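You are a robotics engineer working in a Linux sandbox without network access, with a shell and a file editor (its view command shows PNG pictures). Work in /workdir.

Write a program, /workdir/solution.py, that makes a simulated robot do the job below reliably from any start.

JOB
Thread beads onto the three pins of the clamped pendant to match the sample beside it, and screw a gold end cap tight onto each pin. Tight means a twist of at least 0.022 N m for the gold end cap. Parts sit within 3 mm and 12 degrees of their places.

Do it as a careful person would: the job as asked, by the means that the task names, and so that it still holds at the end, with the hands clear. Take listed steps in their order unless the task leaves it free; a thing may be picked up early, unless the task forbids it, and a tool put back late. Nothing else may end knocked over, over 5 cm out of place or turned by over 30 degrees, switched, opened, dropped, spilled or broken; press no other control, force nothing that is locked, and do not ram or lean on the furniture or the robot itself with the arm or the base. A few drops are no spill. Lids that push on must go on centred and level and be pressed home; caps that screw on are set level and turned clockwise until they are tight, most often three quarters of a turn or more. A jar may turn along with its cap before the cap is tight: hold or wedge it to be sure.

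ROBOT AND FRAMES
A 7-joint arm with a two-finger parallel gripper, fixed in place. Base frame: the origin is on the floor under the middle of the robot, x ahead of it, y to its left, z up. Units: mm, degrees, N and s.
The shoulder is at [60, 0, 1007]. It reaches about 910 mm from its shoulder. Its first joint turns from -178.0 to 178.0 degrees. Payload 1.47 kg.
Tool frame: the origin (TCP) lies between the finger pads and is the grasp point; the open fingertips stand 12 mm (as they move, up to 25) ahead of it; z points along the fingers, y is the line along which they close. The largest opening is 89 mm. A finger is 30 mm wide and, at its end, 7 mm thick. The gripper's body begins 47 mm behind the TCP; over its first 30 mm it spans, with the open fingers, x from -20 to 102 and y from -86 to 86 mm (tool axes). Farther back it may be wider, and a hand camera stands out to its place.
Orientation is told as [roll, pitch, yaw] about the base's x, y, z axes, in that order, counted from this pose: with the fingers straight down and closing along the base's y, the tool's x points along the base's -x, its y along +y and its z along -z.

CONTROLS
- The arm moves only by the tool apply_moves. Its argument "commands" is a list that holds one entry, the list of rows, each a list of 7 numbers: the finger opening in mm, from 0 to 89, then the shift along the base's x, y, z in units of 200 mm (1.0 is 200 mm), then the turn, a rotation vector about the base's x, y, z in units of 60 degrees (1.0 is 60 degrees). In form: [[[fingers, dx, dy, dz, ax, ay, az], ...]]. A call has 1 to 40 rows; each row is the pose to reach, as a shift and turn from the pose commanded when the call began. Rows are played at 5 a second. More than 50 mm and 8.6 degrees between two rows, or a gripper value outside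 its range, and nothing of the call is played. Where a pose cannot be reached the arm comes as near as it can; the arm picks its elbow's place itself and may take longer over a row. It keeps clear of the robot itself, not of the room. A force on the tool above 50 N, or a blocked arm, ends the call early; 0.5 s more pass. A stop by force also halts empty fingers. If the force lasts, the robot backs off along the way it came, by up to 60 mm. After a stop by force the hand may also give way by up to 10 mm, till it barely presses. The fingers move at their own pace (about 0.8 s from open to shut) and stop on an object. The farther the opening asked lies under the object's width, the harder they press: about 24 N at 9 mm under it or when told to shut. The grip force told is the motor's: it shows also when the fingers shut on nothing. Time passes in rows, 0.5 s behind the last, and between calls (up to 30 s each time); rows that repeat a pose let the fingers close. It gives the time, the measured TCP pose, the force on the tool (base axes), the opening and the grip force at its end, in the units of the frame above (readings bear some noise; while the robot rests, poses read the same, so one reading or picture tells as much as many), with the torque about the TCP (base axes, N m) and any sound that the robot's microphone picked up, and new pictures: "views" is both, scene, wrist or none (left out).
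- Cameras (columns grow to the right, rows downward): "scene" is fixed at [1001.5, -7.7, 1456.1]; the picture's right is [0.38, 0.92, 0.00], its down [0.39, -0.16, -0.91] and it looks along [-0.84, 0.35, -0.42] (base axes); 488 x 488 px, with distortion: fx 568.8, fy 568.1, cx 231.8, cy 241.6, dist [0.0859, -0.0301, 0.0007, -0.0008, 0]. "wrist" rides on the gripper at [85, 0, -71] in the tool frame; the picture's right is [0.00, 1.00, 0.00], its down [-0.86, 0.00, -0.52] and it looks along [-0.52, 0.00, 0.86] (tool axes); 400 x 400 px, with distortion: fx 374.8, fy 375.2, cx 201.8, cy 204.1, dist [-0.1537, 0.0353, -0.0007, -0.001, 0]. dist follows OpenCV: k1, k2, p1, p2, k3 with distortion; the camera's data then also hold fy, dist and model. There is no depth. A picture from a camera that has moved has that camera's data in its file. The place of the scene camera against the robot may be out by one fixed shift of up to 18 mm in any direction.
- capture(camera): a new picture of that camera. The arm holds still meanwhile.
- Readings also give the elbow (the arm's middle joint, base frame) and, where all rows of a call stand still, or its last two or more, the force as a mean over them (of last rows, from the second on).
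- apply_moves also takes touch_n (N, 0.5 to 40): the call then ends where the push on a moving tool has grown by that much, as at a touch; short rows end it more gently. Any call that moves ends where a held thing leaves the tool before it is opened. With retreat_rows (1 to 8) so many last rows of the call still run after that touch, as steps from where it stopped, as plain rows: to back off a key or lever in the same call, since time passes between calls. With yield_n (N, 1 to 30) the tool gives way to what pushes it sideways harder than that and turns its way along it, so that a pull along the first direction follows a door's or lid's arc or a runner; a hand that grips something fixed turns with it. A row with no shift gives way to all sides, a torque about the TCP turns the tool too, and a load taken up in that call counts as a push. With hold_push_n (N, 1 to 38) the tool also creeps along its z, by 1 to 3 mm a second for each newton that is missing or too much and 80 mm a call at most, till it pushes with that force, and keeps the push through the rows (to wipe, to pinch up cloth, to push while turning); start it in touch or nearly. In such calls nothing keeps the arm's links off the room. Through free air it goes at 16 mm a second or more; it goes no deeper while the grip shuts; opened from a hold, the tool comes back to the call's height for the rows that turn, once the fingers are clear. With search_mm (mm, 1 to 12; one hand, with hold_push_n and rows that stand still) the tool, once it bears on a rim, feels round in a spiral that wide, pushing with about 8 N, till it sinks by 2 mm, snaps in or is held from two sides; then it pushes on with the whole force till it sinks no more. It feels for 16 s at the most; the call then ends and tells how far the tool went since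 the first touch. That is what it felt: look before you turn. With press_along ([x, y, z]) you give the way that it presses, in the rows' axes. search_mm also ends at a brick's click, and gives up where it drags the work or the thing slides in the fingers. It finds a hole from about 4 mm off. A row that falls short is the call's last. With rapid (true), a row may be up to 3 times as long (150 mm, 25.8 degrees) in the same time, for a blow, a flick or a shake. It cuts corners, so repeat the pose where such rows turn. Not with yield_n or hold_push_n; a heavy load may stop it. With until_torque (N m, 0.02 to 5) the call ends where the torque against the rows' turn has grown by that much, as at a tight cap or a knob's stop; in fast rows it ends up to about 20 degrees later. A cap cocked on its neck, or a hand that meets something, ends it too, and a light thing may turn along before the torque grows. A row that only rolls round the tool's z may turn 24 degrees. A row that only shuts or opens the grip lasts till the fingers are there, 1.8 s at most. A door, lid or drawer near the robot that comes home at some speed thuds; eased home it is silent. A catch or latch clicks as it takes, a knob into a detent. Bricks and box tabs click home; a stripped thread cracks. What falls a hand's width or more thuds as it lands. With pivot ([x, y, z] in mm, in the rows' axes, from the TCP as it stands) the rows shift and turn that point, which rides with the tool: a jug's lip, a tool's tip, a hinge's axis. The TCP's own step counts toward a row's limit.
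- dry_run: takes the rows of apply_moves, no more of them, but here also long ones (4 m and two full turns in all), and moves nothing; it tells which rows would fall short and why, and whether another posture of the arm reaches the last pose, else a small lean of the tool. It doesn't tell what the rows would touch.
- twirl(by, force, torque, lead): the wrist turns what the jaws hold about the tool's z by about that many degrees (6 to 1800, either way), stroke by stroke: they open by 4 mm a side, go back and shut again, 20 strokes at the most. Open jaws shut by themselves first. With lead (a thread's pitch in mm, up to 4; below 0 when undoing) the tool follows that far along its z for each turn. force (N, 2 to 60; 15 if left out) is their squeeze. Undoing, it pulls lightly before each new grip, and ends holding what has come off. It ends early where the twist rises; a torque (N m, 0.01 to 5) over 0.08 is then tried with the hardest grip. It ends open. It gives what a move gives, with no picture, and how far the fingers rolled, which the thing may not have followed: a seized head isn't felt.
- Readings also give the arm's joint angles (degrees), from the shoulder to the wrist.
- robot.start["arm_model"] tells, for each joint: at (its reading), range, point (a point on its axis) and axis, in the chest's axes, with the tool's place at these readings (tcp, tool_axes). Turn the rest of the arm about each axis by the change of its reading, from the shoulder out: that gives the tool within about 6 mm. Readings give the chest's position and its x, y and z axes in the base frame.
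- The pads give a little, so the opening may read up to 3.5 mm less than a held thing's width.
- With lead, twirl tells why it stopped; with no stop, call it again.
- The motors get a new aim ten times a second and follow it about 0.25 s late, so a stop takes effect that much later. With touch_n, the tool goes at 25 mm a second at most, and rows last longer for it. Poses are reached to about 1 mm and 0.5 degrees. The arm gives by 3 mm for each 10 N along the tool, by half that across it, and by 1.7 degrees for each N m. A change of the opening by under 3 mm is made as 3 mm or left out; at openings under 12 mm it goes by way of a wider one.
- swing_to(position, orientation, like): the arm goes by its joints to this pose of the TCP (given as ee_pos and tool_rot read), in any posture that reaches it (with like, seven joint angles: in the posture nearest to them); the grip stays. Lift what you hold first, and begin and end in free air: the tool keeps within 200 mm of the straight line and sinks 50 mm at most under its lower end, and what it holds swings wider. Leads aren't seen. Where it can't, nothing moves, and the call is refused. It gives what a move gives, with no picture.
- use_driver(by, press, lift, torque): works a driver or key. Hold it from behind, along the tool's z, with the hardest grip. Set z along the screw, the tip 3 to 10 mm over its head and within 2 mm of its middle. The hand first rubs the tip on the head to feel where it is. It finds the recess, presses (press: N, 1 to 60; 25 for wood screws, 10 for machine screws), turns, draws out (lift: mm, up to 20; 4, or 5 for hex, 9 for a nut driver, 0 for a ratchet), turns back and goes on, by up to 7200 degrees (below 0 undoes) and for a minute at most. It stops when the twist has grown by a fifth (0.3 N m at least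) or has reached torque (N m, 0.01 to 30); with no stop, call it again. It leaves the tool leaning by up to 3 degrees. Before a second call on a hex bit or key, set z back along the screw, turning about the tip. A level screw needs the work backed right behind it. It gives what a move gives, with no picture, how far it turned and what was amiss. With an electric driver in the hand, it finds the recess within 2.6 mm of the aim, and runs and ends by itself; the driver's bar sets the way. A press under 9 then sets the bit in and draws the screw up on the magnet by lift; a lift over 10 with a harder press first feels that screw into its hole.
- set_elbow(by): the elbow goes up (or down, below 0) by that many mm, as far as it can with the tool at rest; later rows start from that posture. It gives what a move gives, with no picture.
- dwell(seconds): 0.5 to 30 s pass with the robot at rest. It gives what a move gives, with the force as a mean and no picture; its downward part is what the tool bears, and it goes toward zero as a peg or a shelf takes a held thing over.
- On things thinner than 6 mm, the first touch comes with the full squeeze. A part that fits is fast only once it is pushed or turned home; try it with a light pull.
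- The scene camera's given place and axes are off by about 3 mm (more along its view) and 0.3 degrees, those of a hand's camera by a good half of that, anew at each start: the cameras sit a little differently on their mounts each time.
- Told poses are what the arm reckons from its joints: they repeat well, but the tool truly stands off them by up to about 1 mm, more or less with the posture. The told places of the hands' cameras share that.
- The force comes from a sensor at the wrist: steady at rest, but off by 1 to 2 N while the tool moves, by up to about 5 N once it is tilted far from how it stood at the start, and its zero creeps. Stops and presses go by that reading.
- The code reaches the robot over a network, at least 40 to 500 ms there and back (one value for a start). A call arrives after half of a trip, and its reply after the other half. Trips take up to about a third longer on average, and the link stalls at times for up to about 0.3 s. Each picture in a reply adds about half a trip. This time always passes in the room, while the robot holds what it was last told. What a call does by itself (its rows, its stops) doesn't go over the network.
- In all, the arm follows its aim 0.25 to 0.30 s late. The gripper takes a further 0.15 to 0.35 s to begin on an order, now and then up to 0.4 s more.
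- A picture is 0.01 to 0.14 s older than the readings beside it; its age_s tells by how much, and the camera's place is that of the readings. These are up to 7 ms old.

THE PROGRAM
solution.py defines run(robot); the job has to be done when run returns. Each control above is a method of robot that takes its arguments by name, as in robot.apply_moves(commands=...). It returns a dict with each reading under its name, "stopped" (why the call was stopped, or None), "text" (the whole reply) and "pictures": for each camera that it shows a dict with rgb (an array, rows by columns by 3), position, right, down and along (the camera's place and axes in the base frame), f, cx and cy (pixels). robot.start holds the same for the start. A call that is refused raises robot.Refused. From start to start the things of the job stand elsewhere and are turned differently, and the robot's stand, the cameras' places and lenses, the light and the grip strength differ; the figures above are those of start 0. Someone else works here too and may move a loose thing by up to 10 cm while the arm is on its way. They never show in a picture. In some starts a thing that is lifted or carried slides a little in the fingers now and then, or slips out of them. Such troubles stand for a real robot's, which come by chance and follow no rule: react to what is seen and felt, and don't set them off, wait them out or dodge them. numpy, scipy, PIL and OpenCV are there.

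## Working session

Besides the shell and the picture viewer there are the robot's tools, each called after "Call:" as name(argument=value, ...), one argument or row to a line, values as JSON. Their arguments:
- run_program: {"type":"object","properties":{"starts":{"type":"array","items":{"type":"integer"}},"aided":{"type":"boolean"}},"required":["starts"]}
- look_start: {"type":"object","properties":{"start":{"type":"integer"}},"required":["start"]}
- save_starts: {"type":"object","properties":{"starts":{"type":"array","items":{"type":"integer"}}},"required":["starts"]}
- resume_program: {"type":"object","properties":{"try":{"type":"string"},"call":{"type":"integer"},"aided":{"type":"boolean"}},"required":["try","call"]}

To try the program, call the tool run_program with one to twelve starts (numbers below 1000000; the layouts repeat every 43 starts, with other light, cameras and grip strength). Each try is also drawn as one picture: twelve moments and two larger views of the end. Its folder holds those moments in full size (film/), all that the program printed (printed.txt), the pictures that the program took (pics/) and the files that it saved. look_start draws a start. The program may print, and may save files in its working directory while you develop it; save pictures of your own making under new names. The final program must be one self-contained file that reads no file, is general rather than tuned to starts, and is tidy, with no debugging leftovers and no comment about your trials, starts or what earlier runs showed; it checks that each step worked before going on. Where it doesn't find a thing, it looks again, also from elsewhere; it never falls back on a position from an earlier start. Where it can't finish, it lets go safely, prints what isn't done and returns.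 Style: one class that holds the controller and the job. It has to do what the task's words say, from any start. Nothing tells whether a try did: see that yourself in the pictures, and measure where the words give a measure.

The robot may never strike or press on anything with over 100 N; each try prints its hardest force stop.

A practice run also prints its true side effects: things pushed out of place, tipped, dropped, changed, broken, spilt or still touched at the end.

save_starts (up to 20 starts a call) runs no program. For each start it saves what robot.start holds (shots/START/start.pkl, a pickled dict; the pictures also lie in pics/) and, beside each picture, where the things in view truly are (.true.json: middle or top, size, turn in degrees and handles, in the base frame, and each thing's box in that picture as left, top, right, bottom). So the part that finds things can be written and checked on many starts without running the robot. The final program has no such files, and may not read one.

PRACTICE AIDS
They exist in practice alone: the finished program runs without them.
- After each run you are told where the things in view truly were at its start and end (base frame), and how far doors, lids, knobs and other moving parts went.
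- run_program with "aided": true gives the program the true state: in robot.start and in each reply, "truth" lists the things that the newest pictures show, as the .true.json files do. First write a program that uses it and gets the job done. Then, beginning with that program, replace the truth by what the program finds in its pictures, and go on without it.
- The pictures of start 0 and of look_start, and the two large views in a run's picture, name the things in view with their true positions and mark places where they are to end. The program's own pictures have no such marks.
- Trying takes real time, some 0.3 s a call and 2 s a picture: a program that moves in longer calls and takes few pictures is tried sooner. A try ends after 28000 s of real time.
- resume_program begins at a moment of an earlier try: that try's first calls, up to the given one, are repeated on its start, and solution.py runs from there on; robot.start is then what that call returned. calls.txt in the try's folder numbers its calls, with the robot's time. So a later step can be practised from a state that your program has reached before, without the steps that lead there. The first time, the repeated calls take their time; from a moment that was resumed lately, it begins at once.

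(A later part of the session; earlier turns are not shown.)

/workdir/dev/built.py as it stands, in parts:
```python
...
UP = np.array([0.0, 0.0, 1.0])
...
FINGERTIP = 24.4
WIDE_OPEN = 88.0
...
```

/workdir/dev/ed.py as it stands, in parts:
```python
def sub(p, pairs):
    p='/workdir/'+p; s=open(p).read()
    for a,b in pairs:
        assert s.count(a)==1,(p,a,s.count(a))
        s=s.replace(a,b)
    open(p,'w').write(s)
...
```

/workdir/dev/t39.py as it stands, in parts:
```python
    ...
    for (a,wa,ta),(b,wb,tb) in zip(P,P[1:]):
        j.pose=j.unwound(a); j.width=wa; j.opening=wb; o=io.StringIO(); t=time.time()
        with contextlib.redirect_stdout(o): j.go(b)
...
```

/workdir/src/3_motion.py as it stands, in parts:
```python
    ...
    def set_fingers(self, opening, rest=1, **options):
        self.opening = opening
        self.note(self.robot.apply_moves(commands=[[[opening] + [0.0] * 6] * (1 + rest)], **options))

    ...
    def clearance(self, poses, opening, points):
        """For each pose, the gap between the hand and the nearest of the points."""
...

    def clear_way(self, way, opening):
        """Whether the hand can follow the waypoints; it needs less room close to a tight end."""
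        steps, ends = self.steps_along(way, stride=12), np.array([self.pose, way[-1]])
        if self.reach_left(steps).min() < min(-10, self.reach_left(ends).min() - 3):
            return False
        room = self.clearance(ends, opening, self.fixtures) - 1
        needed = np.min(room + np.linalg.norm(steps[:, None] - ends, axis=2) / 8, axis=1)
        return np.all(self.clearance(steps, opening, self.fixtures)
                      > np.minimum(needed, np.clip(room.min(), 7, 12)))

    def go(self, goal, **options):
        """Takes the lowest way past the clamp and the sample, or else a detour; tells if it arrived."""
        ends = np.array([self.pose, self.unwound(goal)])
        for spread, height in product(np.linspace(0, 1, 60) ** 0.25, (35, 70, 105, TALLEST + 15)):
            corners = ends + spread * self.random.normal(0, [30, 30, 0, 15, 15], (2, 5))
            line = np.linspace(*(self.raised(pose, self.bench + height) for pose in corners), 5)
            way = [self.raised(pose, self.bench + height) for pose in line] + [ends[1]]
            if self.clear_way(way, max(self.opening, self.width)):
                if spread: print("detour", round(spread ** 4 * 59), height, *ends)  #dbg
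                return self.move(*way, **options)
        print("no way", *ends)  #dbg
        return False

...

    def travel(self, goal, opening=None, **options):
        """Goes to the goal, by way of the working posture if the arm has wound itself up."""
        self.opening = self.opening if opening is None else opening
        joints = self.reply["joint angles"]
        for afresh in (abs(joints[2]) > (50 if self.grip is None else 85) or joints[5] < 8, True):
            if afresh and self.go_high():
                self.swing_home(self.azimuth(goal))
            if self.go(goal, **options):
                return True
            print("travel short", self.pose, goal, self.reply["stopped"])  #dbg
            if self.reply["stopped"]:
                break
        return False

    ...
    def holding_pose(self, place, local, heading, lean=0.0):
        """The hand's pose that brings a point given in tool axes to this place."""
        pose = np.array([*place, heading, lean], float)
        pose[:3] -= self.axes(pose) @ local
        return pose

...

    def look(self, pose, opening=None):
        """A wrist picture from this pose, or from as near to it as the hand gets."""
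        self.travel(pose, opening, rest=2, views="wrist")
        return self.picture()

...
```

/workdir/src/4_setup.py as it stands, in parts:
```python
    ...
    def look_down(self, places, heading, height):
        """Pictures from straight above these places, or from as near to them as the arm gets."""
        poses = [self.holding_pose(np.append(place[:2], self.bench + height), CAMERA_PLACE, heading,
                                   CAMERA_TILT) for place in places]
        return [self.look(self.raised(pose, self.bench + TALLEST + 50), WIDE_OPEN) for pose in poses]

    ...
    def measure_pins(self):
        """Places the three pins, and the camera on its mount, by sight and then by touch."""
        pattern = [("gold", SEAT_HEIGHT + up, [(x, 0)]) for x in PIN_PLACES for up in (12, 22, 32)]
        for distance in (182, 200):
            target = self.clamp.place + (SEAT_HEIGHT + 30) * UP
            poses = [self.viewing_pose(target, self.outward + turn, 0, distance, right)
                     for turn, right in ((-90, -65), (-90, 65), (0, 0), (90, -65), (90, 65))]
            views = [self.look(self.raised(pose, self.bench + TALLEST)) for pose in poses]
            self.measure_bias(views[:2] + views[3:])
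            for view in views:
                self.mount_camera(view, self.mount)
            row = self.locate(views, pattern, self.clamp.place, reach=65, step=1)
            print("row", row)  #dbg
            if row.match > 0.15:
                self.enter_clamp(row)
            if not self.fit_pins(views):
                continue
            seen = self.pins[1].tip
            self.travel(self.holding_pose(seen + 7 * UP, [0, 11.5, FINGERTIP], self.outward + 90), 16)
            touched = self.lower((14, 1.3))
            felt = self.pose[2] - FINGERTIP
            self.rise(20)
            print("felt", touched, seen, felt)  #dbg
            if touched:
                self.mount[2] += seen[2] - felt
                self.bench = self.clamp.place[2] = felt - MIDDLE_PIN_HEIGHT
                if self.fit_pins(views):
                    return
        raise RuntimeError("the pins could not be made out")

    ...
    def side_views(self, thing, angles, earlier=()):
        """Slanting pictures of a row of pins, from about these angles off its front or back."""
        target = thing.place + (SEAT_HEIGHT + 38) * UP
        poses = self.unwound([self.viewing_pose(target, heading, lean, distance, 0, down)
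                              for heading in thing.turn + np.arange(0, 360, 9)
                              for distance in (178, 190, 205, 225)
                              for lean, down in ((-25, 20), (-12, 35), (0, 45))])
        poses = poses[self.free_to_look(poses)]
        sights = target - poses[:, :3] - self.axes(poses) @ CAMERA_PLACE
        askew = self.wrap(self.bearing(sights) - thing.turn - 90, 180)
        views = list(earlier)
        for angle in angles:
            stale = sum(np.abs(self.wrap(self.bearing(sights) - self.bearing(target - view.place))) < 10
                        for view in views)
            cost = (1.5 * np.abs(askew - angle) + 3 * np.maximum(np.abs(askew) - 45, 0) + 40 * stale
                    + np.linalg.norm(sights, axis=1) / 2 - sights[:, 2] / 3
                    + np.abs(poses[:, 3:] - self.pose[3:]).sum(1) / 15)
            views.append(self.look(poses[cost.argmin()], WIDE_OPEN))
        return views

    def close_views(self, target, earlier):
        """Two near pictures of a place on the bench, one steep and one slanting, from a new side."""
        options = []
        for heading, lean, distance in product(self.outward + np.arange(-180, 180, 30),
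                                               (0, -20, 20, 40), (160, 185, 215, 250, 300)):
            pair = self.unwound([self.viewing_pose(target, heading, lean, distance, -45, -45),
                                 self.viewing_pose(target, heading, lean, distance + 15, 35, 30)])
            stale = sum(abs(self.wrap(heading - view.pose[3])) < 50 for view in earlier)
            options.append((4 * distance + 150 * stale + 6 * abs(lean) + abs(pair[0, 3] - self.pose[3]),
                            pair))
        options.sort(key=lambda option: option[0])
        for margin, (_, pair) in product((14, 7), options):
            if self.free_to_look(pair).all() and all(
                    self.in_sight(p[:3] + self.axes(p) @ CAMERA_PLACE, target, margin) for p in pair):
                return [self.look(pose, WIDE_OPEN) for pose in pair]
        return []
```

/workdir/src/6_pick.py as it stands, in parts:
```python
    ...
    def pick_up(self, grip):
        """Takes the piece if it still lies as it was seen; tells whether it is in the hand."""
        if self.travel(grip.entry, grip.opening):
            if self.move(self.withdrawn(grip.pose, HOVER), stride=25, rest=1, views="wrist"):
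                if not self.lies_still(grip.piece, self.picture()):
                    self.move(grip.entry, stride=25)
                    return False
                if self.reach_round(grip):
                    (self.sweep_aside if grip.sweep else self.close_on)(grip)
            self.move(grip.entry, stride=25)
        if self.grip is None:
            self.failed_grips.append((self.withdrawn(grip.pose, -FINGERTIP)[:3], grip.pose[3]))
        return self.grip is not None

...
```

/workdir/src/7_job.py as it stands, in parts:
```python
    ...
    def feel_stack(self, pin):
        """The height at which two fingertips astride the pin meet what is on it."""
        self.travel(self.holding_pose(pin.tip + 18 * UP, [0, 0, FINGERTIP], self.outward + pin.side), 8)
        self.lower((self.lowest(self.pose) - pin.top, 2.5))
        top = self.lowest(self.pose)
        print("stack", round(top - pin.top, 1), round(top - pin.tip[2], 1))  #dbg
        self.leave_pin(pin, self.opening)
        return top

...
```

```bash
cd /workdir/dev && python - <<'E'
from ed import *
sub('../src/3_motion.py',[
('''    def travel(self, goal, opening=None, **options):
        """Goes to the goal, by way of the working posture if the arm has wound itself up."""
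        self.opening = self.opening if opening is None else opening
''','''    def travel(self, goal, **options):
        """Goes to the goal, by way of the working posture if the arm has wound itself up."""
'''),
('''    def look(self, pose, opening=None):
        """A wrist picture from this pose, or from as near to it as the hand gets."""
        self.travel(pose, opening, rest=2, views="wrist")
''','''    def look(self, pose):
        """A wrist picture from this pose, or from as near to it as the hand gets."""
        if self.opening == WIDE_OPEN:
            self.travel(pose, rest=2, views="wrist")
        elif self.travel(pose):
            self.set_fingers(WIDE_OPEN, views="wrist")
'''),
('def clear_way(self, way, opening):','def clear_way(self, way):'),
('''        room = self.clearance(ends, opening, self.fixtures) - 1
''','''        room = self.clearance(ends, self.width, self.fixtures) - 1
'''),
('''        return np.all(self.clearance(steps, opening, self.fixtures)
''','''        return np.all(self.clearance(steps, self.width, self.fixtures)
'''),
('if self.clear_way(way, max(self.opening, self.width)):','if self.clear_way(way):'),
])
sub('../src/4_setup.py',[
('TALLEST + 50), WIDE_OPEN) for pose in poses]','TALLEST + 50)) for pose in poses]'),
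('''            self.travel(self.holding_pose(seen + 7 * UP, [0, 11.5, FINGERTIP], self.outward + 90), 16)
''','''            self.set_fingers(16)
            self.travel(self.holding_pose(seen + 7 * UP, [0, 11.5, FINGERTIP], self.outward + 90))
'''),
('self.look(poses[cost.argmin()], WIDE_OPEN)','self.look(poses[cost.argmin()])'),
('self.look(pose, WIDE_OPEN) for pose in pair','self.look(pose) for pose in pair'),
])
sub('../src/6_pick.py',[('''        if self.travel(grip.entry, grip.opening):
''','''        self.set_fingers(grip.opening, 0)
        if self.travel(grip.entry):
''')])
sub('../src/7_job.py',[('''        self.travel(self.holding_pose(pin.tip + 18 * UP, [0, 0, FINGERTIP], self.outward + pin.side), 8)
''','''        self.set_fingers(8)
        self.travel(self.holding_pose(pin.tip + 18 * UP, [0, 0, FINGERTIP], self.outward + pin.side))
''')])
E
grep -n "travel(\|look(" ../src/*.py; sed -i 's/j.width=wa; j.opening=wb;/j.width=min(wa,wb); j.opening=j.width;/' t39.py; python t39.py 026 | tail -40;  python t39.py 024 | tail -40
```

```text
../src/3_motion.py:179:    def travel(self, goal, opening=None, **options):
../src/3_motion.py:228:    def look(self, pose, opening=None):
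../src/3_motion.py:230:        self.travel(pose, opening, rest=2, views="wrist")
../src/4_setup.py:7:        return [self.look(self.raised(pose, self.bench + TALLEST + 50), WIDE_OPEN) for pose in poses]
../src/4_setup.py:66:            views = [self.look(self.raised(pose, self.bench + TALLEST)) for pose in poses]
../src/4_setup.py:77:            self.travel(self.holding_pose(seen + 7 * UP, [0, 11.5, FINGERTIP], self.outward + 90), 16)
../src/4_setup.py:182:    def free_to_look(self, poses):
../src/4_setup.py:193:        poses = poses[self.free_to_look(poses)]
../src/4_setup.py:203:            views.append(self.look(poses[cost.argmin()], WIDE_OPEN))
../src/4_setup.py:218:            if self.free_to_look(pair).all() and all(
../src/4_setup.py:220:                return [self.look(pose, WIDE_OPEN) for pose in pair]
../src/6_pick.py:148:        if self.travel(grip.entry, grip.opening):
../src/6_pick.py:224:            self.travel(self.shifted(18 * UP, pose))
../src/7_job.py:11:            if grip.direct and self.travel(self.shifted(20 * UP, over)) and self.move(over, stride=25, rest=1):
../src/7_job.py:30:        self.travel(self.holding_pose(pin.tip + 18 * UP, [0, 0, FINGERTIP], self.outward + pin.side), 8)
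_start12 | look | entry | detour 1 105 [ | room | [43.   5.2] | reach | [10. 65.] | h35: reach 10 c 6.2/6.6 @8/10 | h105: reach 2 c 6.2/7.0 @12/15 | h165: reach 3 c 5.2/7.0 @22/25
_start12 | entry | pin | detour 7 105 [ | room | [ 5.2 15.1] | reach | [65. 62.] | h35: reach 60 c -5.3/7.0 @12/17 | h105: reach 28 c 3.0/7.0 @16/23 | h165: reach 3 c 5.2/7.0 @1/30
_start12 | look | entry | detour 10 105  | room | [11.4 18.7] | reach | [47. 90.] | h35: reach 47 c -11.9/11.4 @14/31 | h105: reach 35 c 5.6/11.4 @21/39 | h165: reach 0 c 9.2/11.4 @43/49
_start33 | entry | pin | detour 8 105 [ | room | [19.4 16.6] | reach | [23. 39.] | h35: reach 19 c -7.1/12.0 @13/17 | h105: reach 1 c 0.9/12.0 @14/19 | h165: reach 3 c 7.1/12.0 @3/21
_start33 | entry | look | detour 1 165.0 | room | [21. 36.] | reach | [ 16. 100.] | h35: reach 13 c 8.5/12.0 @4/13 | h105: reach 3 c 11.1/12.0 @3/22 | h165: reach 4 c 6.7/12.0 @3/29
6_start4 | look | look | detour 3 165.0 | room | [19.4 11.9] | reach | [83.  9.] | h35: reach 9 c 1.3/11.9 @5/13 | h105: reach 2 c 1.0/11.9 @9/20 | h165: reach 3 c 10.9/11.9 @25/27
6_start6 | look | entry | detour 1 70 [  | room | [57.5 10.3] | reach | [61. -3.] | h35: reach -3 c 2.9/10.3 @19/39 | h105: reach -3 c -8.6/10.3 @35/46 | h165: reach -3 c -10.2/10.3 @46/54
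6_start6 | entry | look | detour 5 35 [3 | room | [10.3 34.8] | reach | [ -3. 136.] | h35: reach -1 c 3.4/10.3 @3/30 | h105: reach -1 c -7.9/10.3 @7/40 | h165: reach -1 c -10.2/10.3 @6/50
6_start6 | pin | look | detour 1 165.0 | room | [ 5.8 54.7] | reach | [84. 10.] | h35: reach 10 c -10.0/7.0 @3/33 | h105: reach 0 c -7.3/7.0 @3/36 | h165: reach 1 c 6.8/7.0 @0/39
6_start7 | entry | pin | detour 1 105 [ | room | [20.6  5. ] | reach | [83. 85.] | h35: reach 83 c -3.6/7.0 @12/17 | h105: reach 74 c 4.7/7.0 @14/19 | h165: reach 38 c 6.0/6.2 @24/26
6_start7 | pin | look | detour 1 165.0 | room | [ 5.  19.4] | reach | [85. 94.] | h35: reach 85 c -6.4/7.0 @3/9 | h105: reach 85 c 0.8/7.0 @4/12 | h165: reach 57 c 6.0/6.2 @0/18
6_start8 | look | entry | detour 1 105 [ | room | [18.9  4. ] | reach | [123.  55.] | h35: reach 55 c -5.5/7.0 @8/14 | h105: reach 55 c 5.0/6.9 @19/22 | h165: reach 55 c 5.3/7.0 @29/32
6_start8 | entry | pin | detour 5 165.0 | room | [ 4.  12.1] | reach | [55. 75.] | h35: reach 55 c -7.6/7.0 @9/13 | h105: reach 55 c 3.0/7.0 @11/15 | h165: reach 55 c 5.3/7.0 @1/22
6_start9 | entry | pin | detour 2 105 [ | room | [27.8  4.7] | reach | [27. 64.] | h35: reach 22 c -1.8/7.0 @13/17 | h105: reach 0 c 5.5/7.0 @16/19 | h165: reach 1 c 5.8/5.8 @21/23
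6_start9 | pin | look | detour 2 165.0 | room | [ 4.7 69.3] | reach | [64. 36.] | h35: reach 36 c -10.3/7.0 @8/21 | h105: reach 23 c -10.4/7.0 @4/26 | h165: reach 2 c 5.8/5.8 @0/32
6_start9 | look | look | detour 1 165.0 | room | [14.9 26.2] | reach | [ 2. 76.] | h35: reach 2 c -5.9/12.0 @6/13 | h105: reach 2 c -5.9/12.0 @6/15 | h165: reach 2 c 9.1/12.0 @3/20
6_start9 | look | entry | detour 14 105  | room | [26.2 11. ] | reach | [76.  6.] | h35: reach 1 c 9.1/11.0 @14/18 | h105: reach 0 c -2.4/11.0 @11/26 | h165: reach 3 c -10.0/11.0 @27/37
6_start9 | entry | look | detour 8 35 [4 | room | [11.  15.2] | reach | [ 6. 31.] | h35: reach 1 c 10.4/11.0 @0/9 | h105: reach 0 c 0.8/11.0 @7/16 | h165: reach 2 c -10.0/11.0 @8/26
6_start9 | look | look | detour 2 70 [  | room | [49.6 15.5] | reach | [17.  1.] | h35: reach -1 c 8.2/12.0 @9/13 | h105: reach 0 c 5.7/12.0 @9/14 | h165: reach -0 c 6.9/12.0 @20/26
6_start9 | look | look | detour 2 105 [ | room | [15.5 30.3] | reach | [ 1. 75.] | h35: reach 1 c 2.4/12.0 @4/13 | h105: reach 1 c 3.4/12.0 @3/14 | h165: reach 2 c 6.9/12.0 @4/25
6_start9 | look | entry | detour 2 35 [  | room | [30.3  9.9] | reach | [75. 31.] | h35: reach 26 c 8.4/9.9 @6/11 | h105: reach 4 c 5.0/9.9 @10/20 | h165: reach 0 c -3.7/9.9 @22/31
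6_start9 | entry | look | detour 3 105 [ | room | [ 7.5 28.7] | reach | [16. 52.] | h35: reach 11 c -16.6/7.5 @10/22 | h105: reach 4 c 2.6/7.5 @15/29 | h165: reach 1 c 5.3/7.5 @2/35
Counter({'': 761, 'detour': 22}) 0.1351478099822998
_start17 | look | entry | detour 1 105 [ | room | [29.1 11.4] | reach | [57. 78.] | h35: reach 44 c 10.7/11.4 @7/15 | h105: reach 22 c 9.7/11.4 @17/20 | h165: reach 1 c 9.7/11.4 @27/30
4_start2 | look | look | detour 1 35 [  | room | [98.  28.1] | reach | [-60.  67.] | h35: reach -64 c 29.1/12.0 @16/17 | h105: reach -64 c 29.1/12.0 @14/16 | h165: reach -64 c 29.1/12.0 @20/21
_start21 | look | look | detour 1 165.0 | room | [15.7 17.1] | reach | [61. 69.] | h35: reach 61 c -1.6/12.0 @7/14 | h105: reach 61 c -0.8/12.0 @10/22 | h165: reach 61 c 11.8/12.0 @24/32
_start21 | look | entry | detour 2 105 [ | room | [17.1 19. ] | reach | [69. 91.] | h35: reach 69 c -11.5/12.0 @7/27 | h105: reach 69 c 9.6/12.0 @8/39 | h165: reach 64 c 11.8/12.0 @6/49
_start21 | entry | pin | detour 3 165.0 | room | [17.1 12.5] | reach | [42. 51.] | h35: reach 38 c -2.9/12.0 @3/13 | h105: reach 7 c 6.0/12.0 @14/19 | h165: reach 3 c 8.0/12.0 @4/23
_start21 | look | entry | detour 3 105 [ | room | [42.6 10.3] | reach | [ 3. 10.] | h35: reach 3 c -1.2/10.3 @10/17 | h105: reach 3 c 0.0/10.3 @13/23 | h165: reach 1 c 0.2/10.3 @24/31
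_start21 | entry | look | detour 10 165. | room | [10.3 39.8] | reach | [ 10. 132.] | h35: reach 10 c -17.9/10.3 @9/25 | h105: reach 2 c -11.9/10.3 @11/33 | h165: reach -2 c 0.2/10.3 @5/43
_start21 | look | look | detour 6 165.0 | room | [18.1 23.4] | reach | [ 2. 57.] | h35: reach 2 c 1.4/12.0 @4/13 | h105: reach 2 c 1.4/12.0 @4/13 | h165: reach 1 c 11.8/12.0 @4/18
_start21 | look | look | detour 6 165.0 | room | [13.1 13.9] | reach | [109.  41.] | h35: reach 41 c -12.0/12.0 @8/13 | h105: reach 14 c 1.1/12.0 @7/20 | h165: reach 3 c 11.0/12.0 @23/26
_start21 | entry | pin | detour 5 165.0 | room | [10.  16.6] | reach | [29. 30.] | h35: reach 25 c -7.3/10.0 @13/17 | h105: reach 3 c -0.2/10.0 @14/19 | h165: reach 4 c 7.9/10.0 @4/21
_start21 | look | look | detour 1 165.0 | room | [18.8 21.5] | reach | [ 4. 58.] | h35: reach 4 c 0.6/12.0 @4/13 | h105: reach 4 c 0.6/12.0 @4/13 | h165: reach 1 c 11.7/12.0 @5/18
_start21 | look | entry | detour 8 70 [  | room | [21.5 10.7] | reach | [ 58. -10.] | h35: reach -10 c 1.1/10.7 @8/11 | h105: reach -10 c -9.0/10.7 @8/15 | h165: reach -10 c -7.7/10.7 @16/23
_start21 | entry | look | detour 21 165. | room | [10.7 39.2] | reach | [-10. 132.] | h35: reach -3 c -16.9/10.7 @10/26 | h105: reach -7 c -12.5/10.7 @9/33 | h165: reach -8 c -7.7/10.7 @5/40
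_start25 | look | entry | detour 2 165.0 | room | [21.   9.4] | reach | [44. 14.] | h35: reach -22 c -1.8/9.4 @24/35 | h105: reach -22 c 10.4/9.4 @42/43 | h165: reach -22 c 10.4/9.4 @52/53
_start25 | look | entry | detour 2 70 [  | room | [69.9 11.9] | reach | [19. 14.] | h35: reach 14 c -5.3/11.9 @23/45 | h105: reach 14 c 11.8/11.9 @49/51 | h165: reach 14 c 11.7/11.9 @57/59
_start25 | entry | look | detour 1 35 [  | room | [11.9 28.7] | reach | [14.  6.] | h35: reach 6 c 11.0/11.9 @2/9 | h105: reach 6 c 11.8/11.9 @0/12 | h165: reach 6 c 11.7/11.9 @0/22
_start25 | look | entry | detour 2 165.0 | room | [48.4 11.7] | reach | [28.  8.] | h35: reach 8 c -16.9/11.7 @22/45 | h105: reach 8 c 7.0/11.7 @37/56 | h165: reach 8 c 11.5/11.7 @64/66
_start25 | entry | look | detour 1 165.0 | room | [11.7 17.2] | reach | [ 8. 21.] | h35: reach 8 c 7.3/11.7 @10/13 | h105: reach 8 c 9.8/11.7 @10/14 | h165: reach 8 c 11.5/11.7 @0/21
_start25 | look | entry | detour 1 165.0 | room | [67.8 12.1] | reach | [17. 18.] | h35: reach 17 c -4.3/12.0 @23/45 | h105: reach 17 c 11.9/12.0 @32/51 | h165: reach 17 c 12.0/12.0 @57/59
_start25 | look | entry | detour 2 105 [ | room | [21.3 13.6] | reach | [40.  5.] | h35: reach 5 c 0.8/12.0 @11/23 | h105: reach 5 c 9.2/12.0 @10/30 | h165: reach 5 c 11.5/12.0 @38/40
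_start25 | entry | look | detour 1 165.0 | room | [13.6 16.7] | reach | [ 5. 21.] | h35: reach 5 c 6.4/12.0 @11/14 | h105: reach 5 c 9.3/12.0 @11/15 | h165: reach 5 c 11.5/12.0 @0/22
_start25 | look | entry | detour 1 105 [ | room | [20.4  7.8] | reach | [43. 18.] | h35: reach -16 c -0.6/7.8 @23/33 | h105: reach -16 c 8.8/7.8 @39/40 | h165: reach -16 c 8.8/7.8 @49/50
_start25 | look | entry | detour 3 165.0 | room | [23.1 14.4] | reach | [36. 12.] | h35: reach -23 c 1.8/12.0 @25/35 | h105: reach -23 c 12.4/12.0 @40/42 | h165: reach -23 c 12.3/12.0 @50/52
_start25 | look | entry | detour 1 165.0 | room | [49.3 10.4] | reach | [28. 65.] | h35: reach 28 c -17.0/10.4 @25/41 | h105: reach 28 c 7.3/10.4 @36/52 | h165: reach 28 c 10.2/10.4 @60/62
_start25 | entry | look | detour 1 105 [ | room | [10.4 19.4] | reach | [65. 22.] | h35: reach 22 c 9.9/10.4 @8/13 | h105: reach 22 c 8.9/10.4 @10/14 | h165: reach 22 c 10.2/10.4 @0/21
_start25 | look | entry | detour 2 70 [  | room | [71.3  9.3] | reach | [19. 66.] | h35: reach -25 c 10.2/9.3 @28/31 | h105: reach -25 c 10.2/9.3 @34/37 | h165: reach -25 c 9.6/9.3 @42/45
_start39 | look | entry | detour 1 165.0 | room | [25.9  4.9] | reach | [113. 132.] | h35: reach 113 c -10.9/7.0 @7/14 | h105: reach 113 c 5.9/6.3 @20/22 | h165: reach 82 c 5.9/6.3 @30/32
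_start39 | entry | pin | detour 2 165.0 | room | [4.9 6. ] | reach | [132.  45.] | h35: reach 45 c -8.5/7.0 @15/21 | h105: reach 45 c 1.8/7.0 @17/27 | h165: reach 45 c 5.9/6.3 @0/34
Counter({'': 744, 'detour': 28}) 0.2209465503692627Traceback (most recent call last):
  File "<stdin>", line 2, in <module>
  File "/workdir/dev/ed.py", line 2, in sub
    p='/workdir/'+p; s=open(p).read()
                       ~~~~^^^
FileNotFoundError: [Errno 2] No such file or directory: '/workdir/../src/3_motion.py'
```

```bash
cd /workdir/dev && python - <<'E'
from ed import *
sub('src/3_motion.py',[
('''    def travel(self, goal, opening=None, **options):
        """Goes to the goal, by way of the working posture if the arm has wound itself up."""
        self.opening = self.opening if opening is None else opening
''','''    def travel(self, goal, **options):
        """Goes to the goal, by way of the working posture if the arm has wound itself up."""
'''),
('''    def look(self, pose, opening=None):
        """A wrist picture from this pose, or from as near to it as the hand gets."""
        self.travel(pose, opening, rest=2, views="wrist")
''','''    def look(self, pose):
        """A wrist picture from this pose, or from as near to it as the hand gets."""
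        if self.opening == WIDE_OPEN:
            self.travel(pose, rest=2, views="wrist")
        elif self.travel(pose):
            self.set_fingers(WIDE_OPEN, views="wrist")
'''),
('def clear_way(self, way, opening):','def clear_way(self, way):'),
('''        room = self.clearance(ends, opening, self.fixtures) - 1
''','''        room = self.clearance(ends, self.width, self.fixtures) - 1
'''),
('''        return np.all(self.clearance(steps, opening, self.fixtures)
''','''        return np.all(self.clearance(steps, self.width, self.fixtures)
'''),
('if self.clear_way(way, max(self.opening, self.width)):','if self.clear_way(way):'),
('np.linspace(0, 1, 60) ** 0.25','np.linspace(0, 1, 100) ** 0.25'),
('spread ** 4 * 59','spread ** 4 * 99'),
])
sub('src/4_setup.py',[
('TALLEST + 50), WIDE_OPEN) for pose in poses]','TALLEST + 50)) for pose in poses]'),
('''            self.travel(self.holding_pose(seen + 7 * UP, [0, 11.5, FINGERTIP], self.outward + 90), 16)
''','''            self.set_fingers(16)
            self.travel(self.holding_pose(seen + 7 * UP, [0, 11.5, FINGERTIP], self.outward + 90))
'''),
('self.look(poses[cost.argmin()], WIDE_OPEN)','self.look(poses[cost.argmin()])'),
('self.look(pose, WIDE_OPEN) for pose in pair','self.look(pose) for pose in pair'),
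])
sub('src/6_pick.py',[('''        if self.travel(grip.entry, grip.opening):
''','''        self.set_fingers(grip.opening, 0)
        if self.travel(grip.entry):
''')])
sub('src/7_job.py',[('''        self.travel(self.holding_pose(pin.tip + 18 * UP, [0, 0, FINGERTIP], self.outward + pin.side), 8)
''','''        self.set_fingers(8)
        self.travel(self.holding_pose(pin.tip + 18 * UP, [0, 0, FINGERTIP], self.outward + pin.side))
''')])
E
grep -n "travel(\|look(" ../src/*.py; cd ..; dev/build.sh r2.py
```

```text
../src/3_motion.py:179:    def travel(self, goal, **options):
../src/3_motion.py:227:    def look(self, pose):
../src/3_motion.py:230:            self.travel(pose, rest=2, views="wrist")
../src/3_motion.py:231:        elif self.travel(pose):
../src/4_setup.py:7:        return [self.look(self.raised(pose, self.bench + TALLEST + 50)) for pose in poses]
../src/4_setup.py:66:            views = [self.look(self.raised(pose, self.bench + TALLEST)) for pose in poses]
../src/4_setup.py:78:            self.travel(self.holding_pose(seen + 7 * UP, [0, 11.5, FINGERTIP], self.outward + 90))
../src/4_setup.py:183:    def free_to_look(self, poses):
../src/4_setup.py:194:        poses = poses[self.free_to_look(poses)]
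../src/4_setup.py:204:            views.append(self.look(poses[cost.argmin()]))
../src/4_setup.py:219:            if self.free_to_look(pair).all() and all(
../src/4_setup.py:221:                return [self.look(pose) for pose in pair]
../src/6_pick.py:149:        if self.travel(grip.entry):
../src/6_pick.py:225:            self.travel(self.shifted(18 * UP, pose))
../src/7_job.py:11:            if grip.direct and self.travel(self.shifted(20 * UP, over)) and self.move(over, stride=25, rest=1):
../src/7_job.py:31:        self.travel(self.holding_pose(pin.tip + 18 * UP, [0, 0, FINGERTIP], self.outward + pin.side))
1572 solution.py
```

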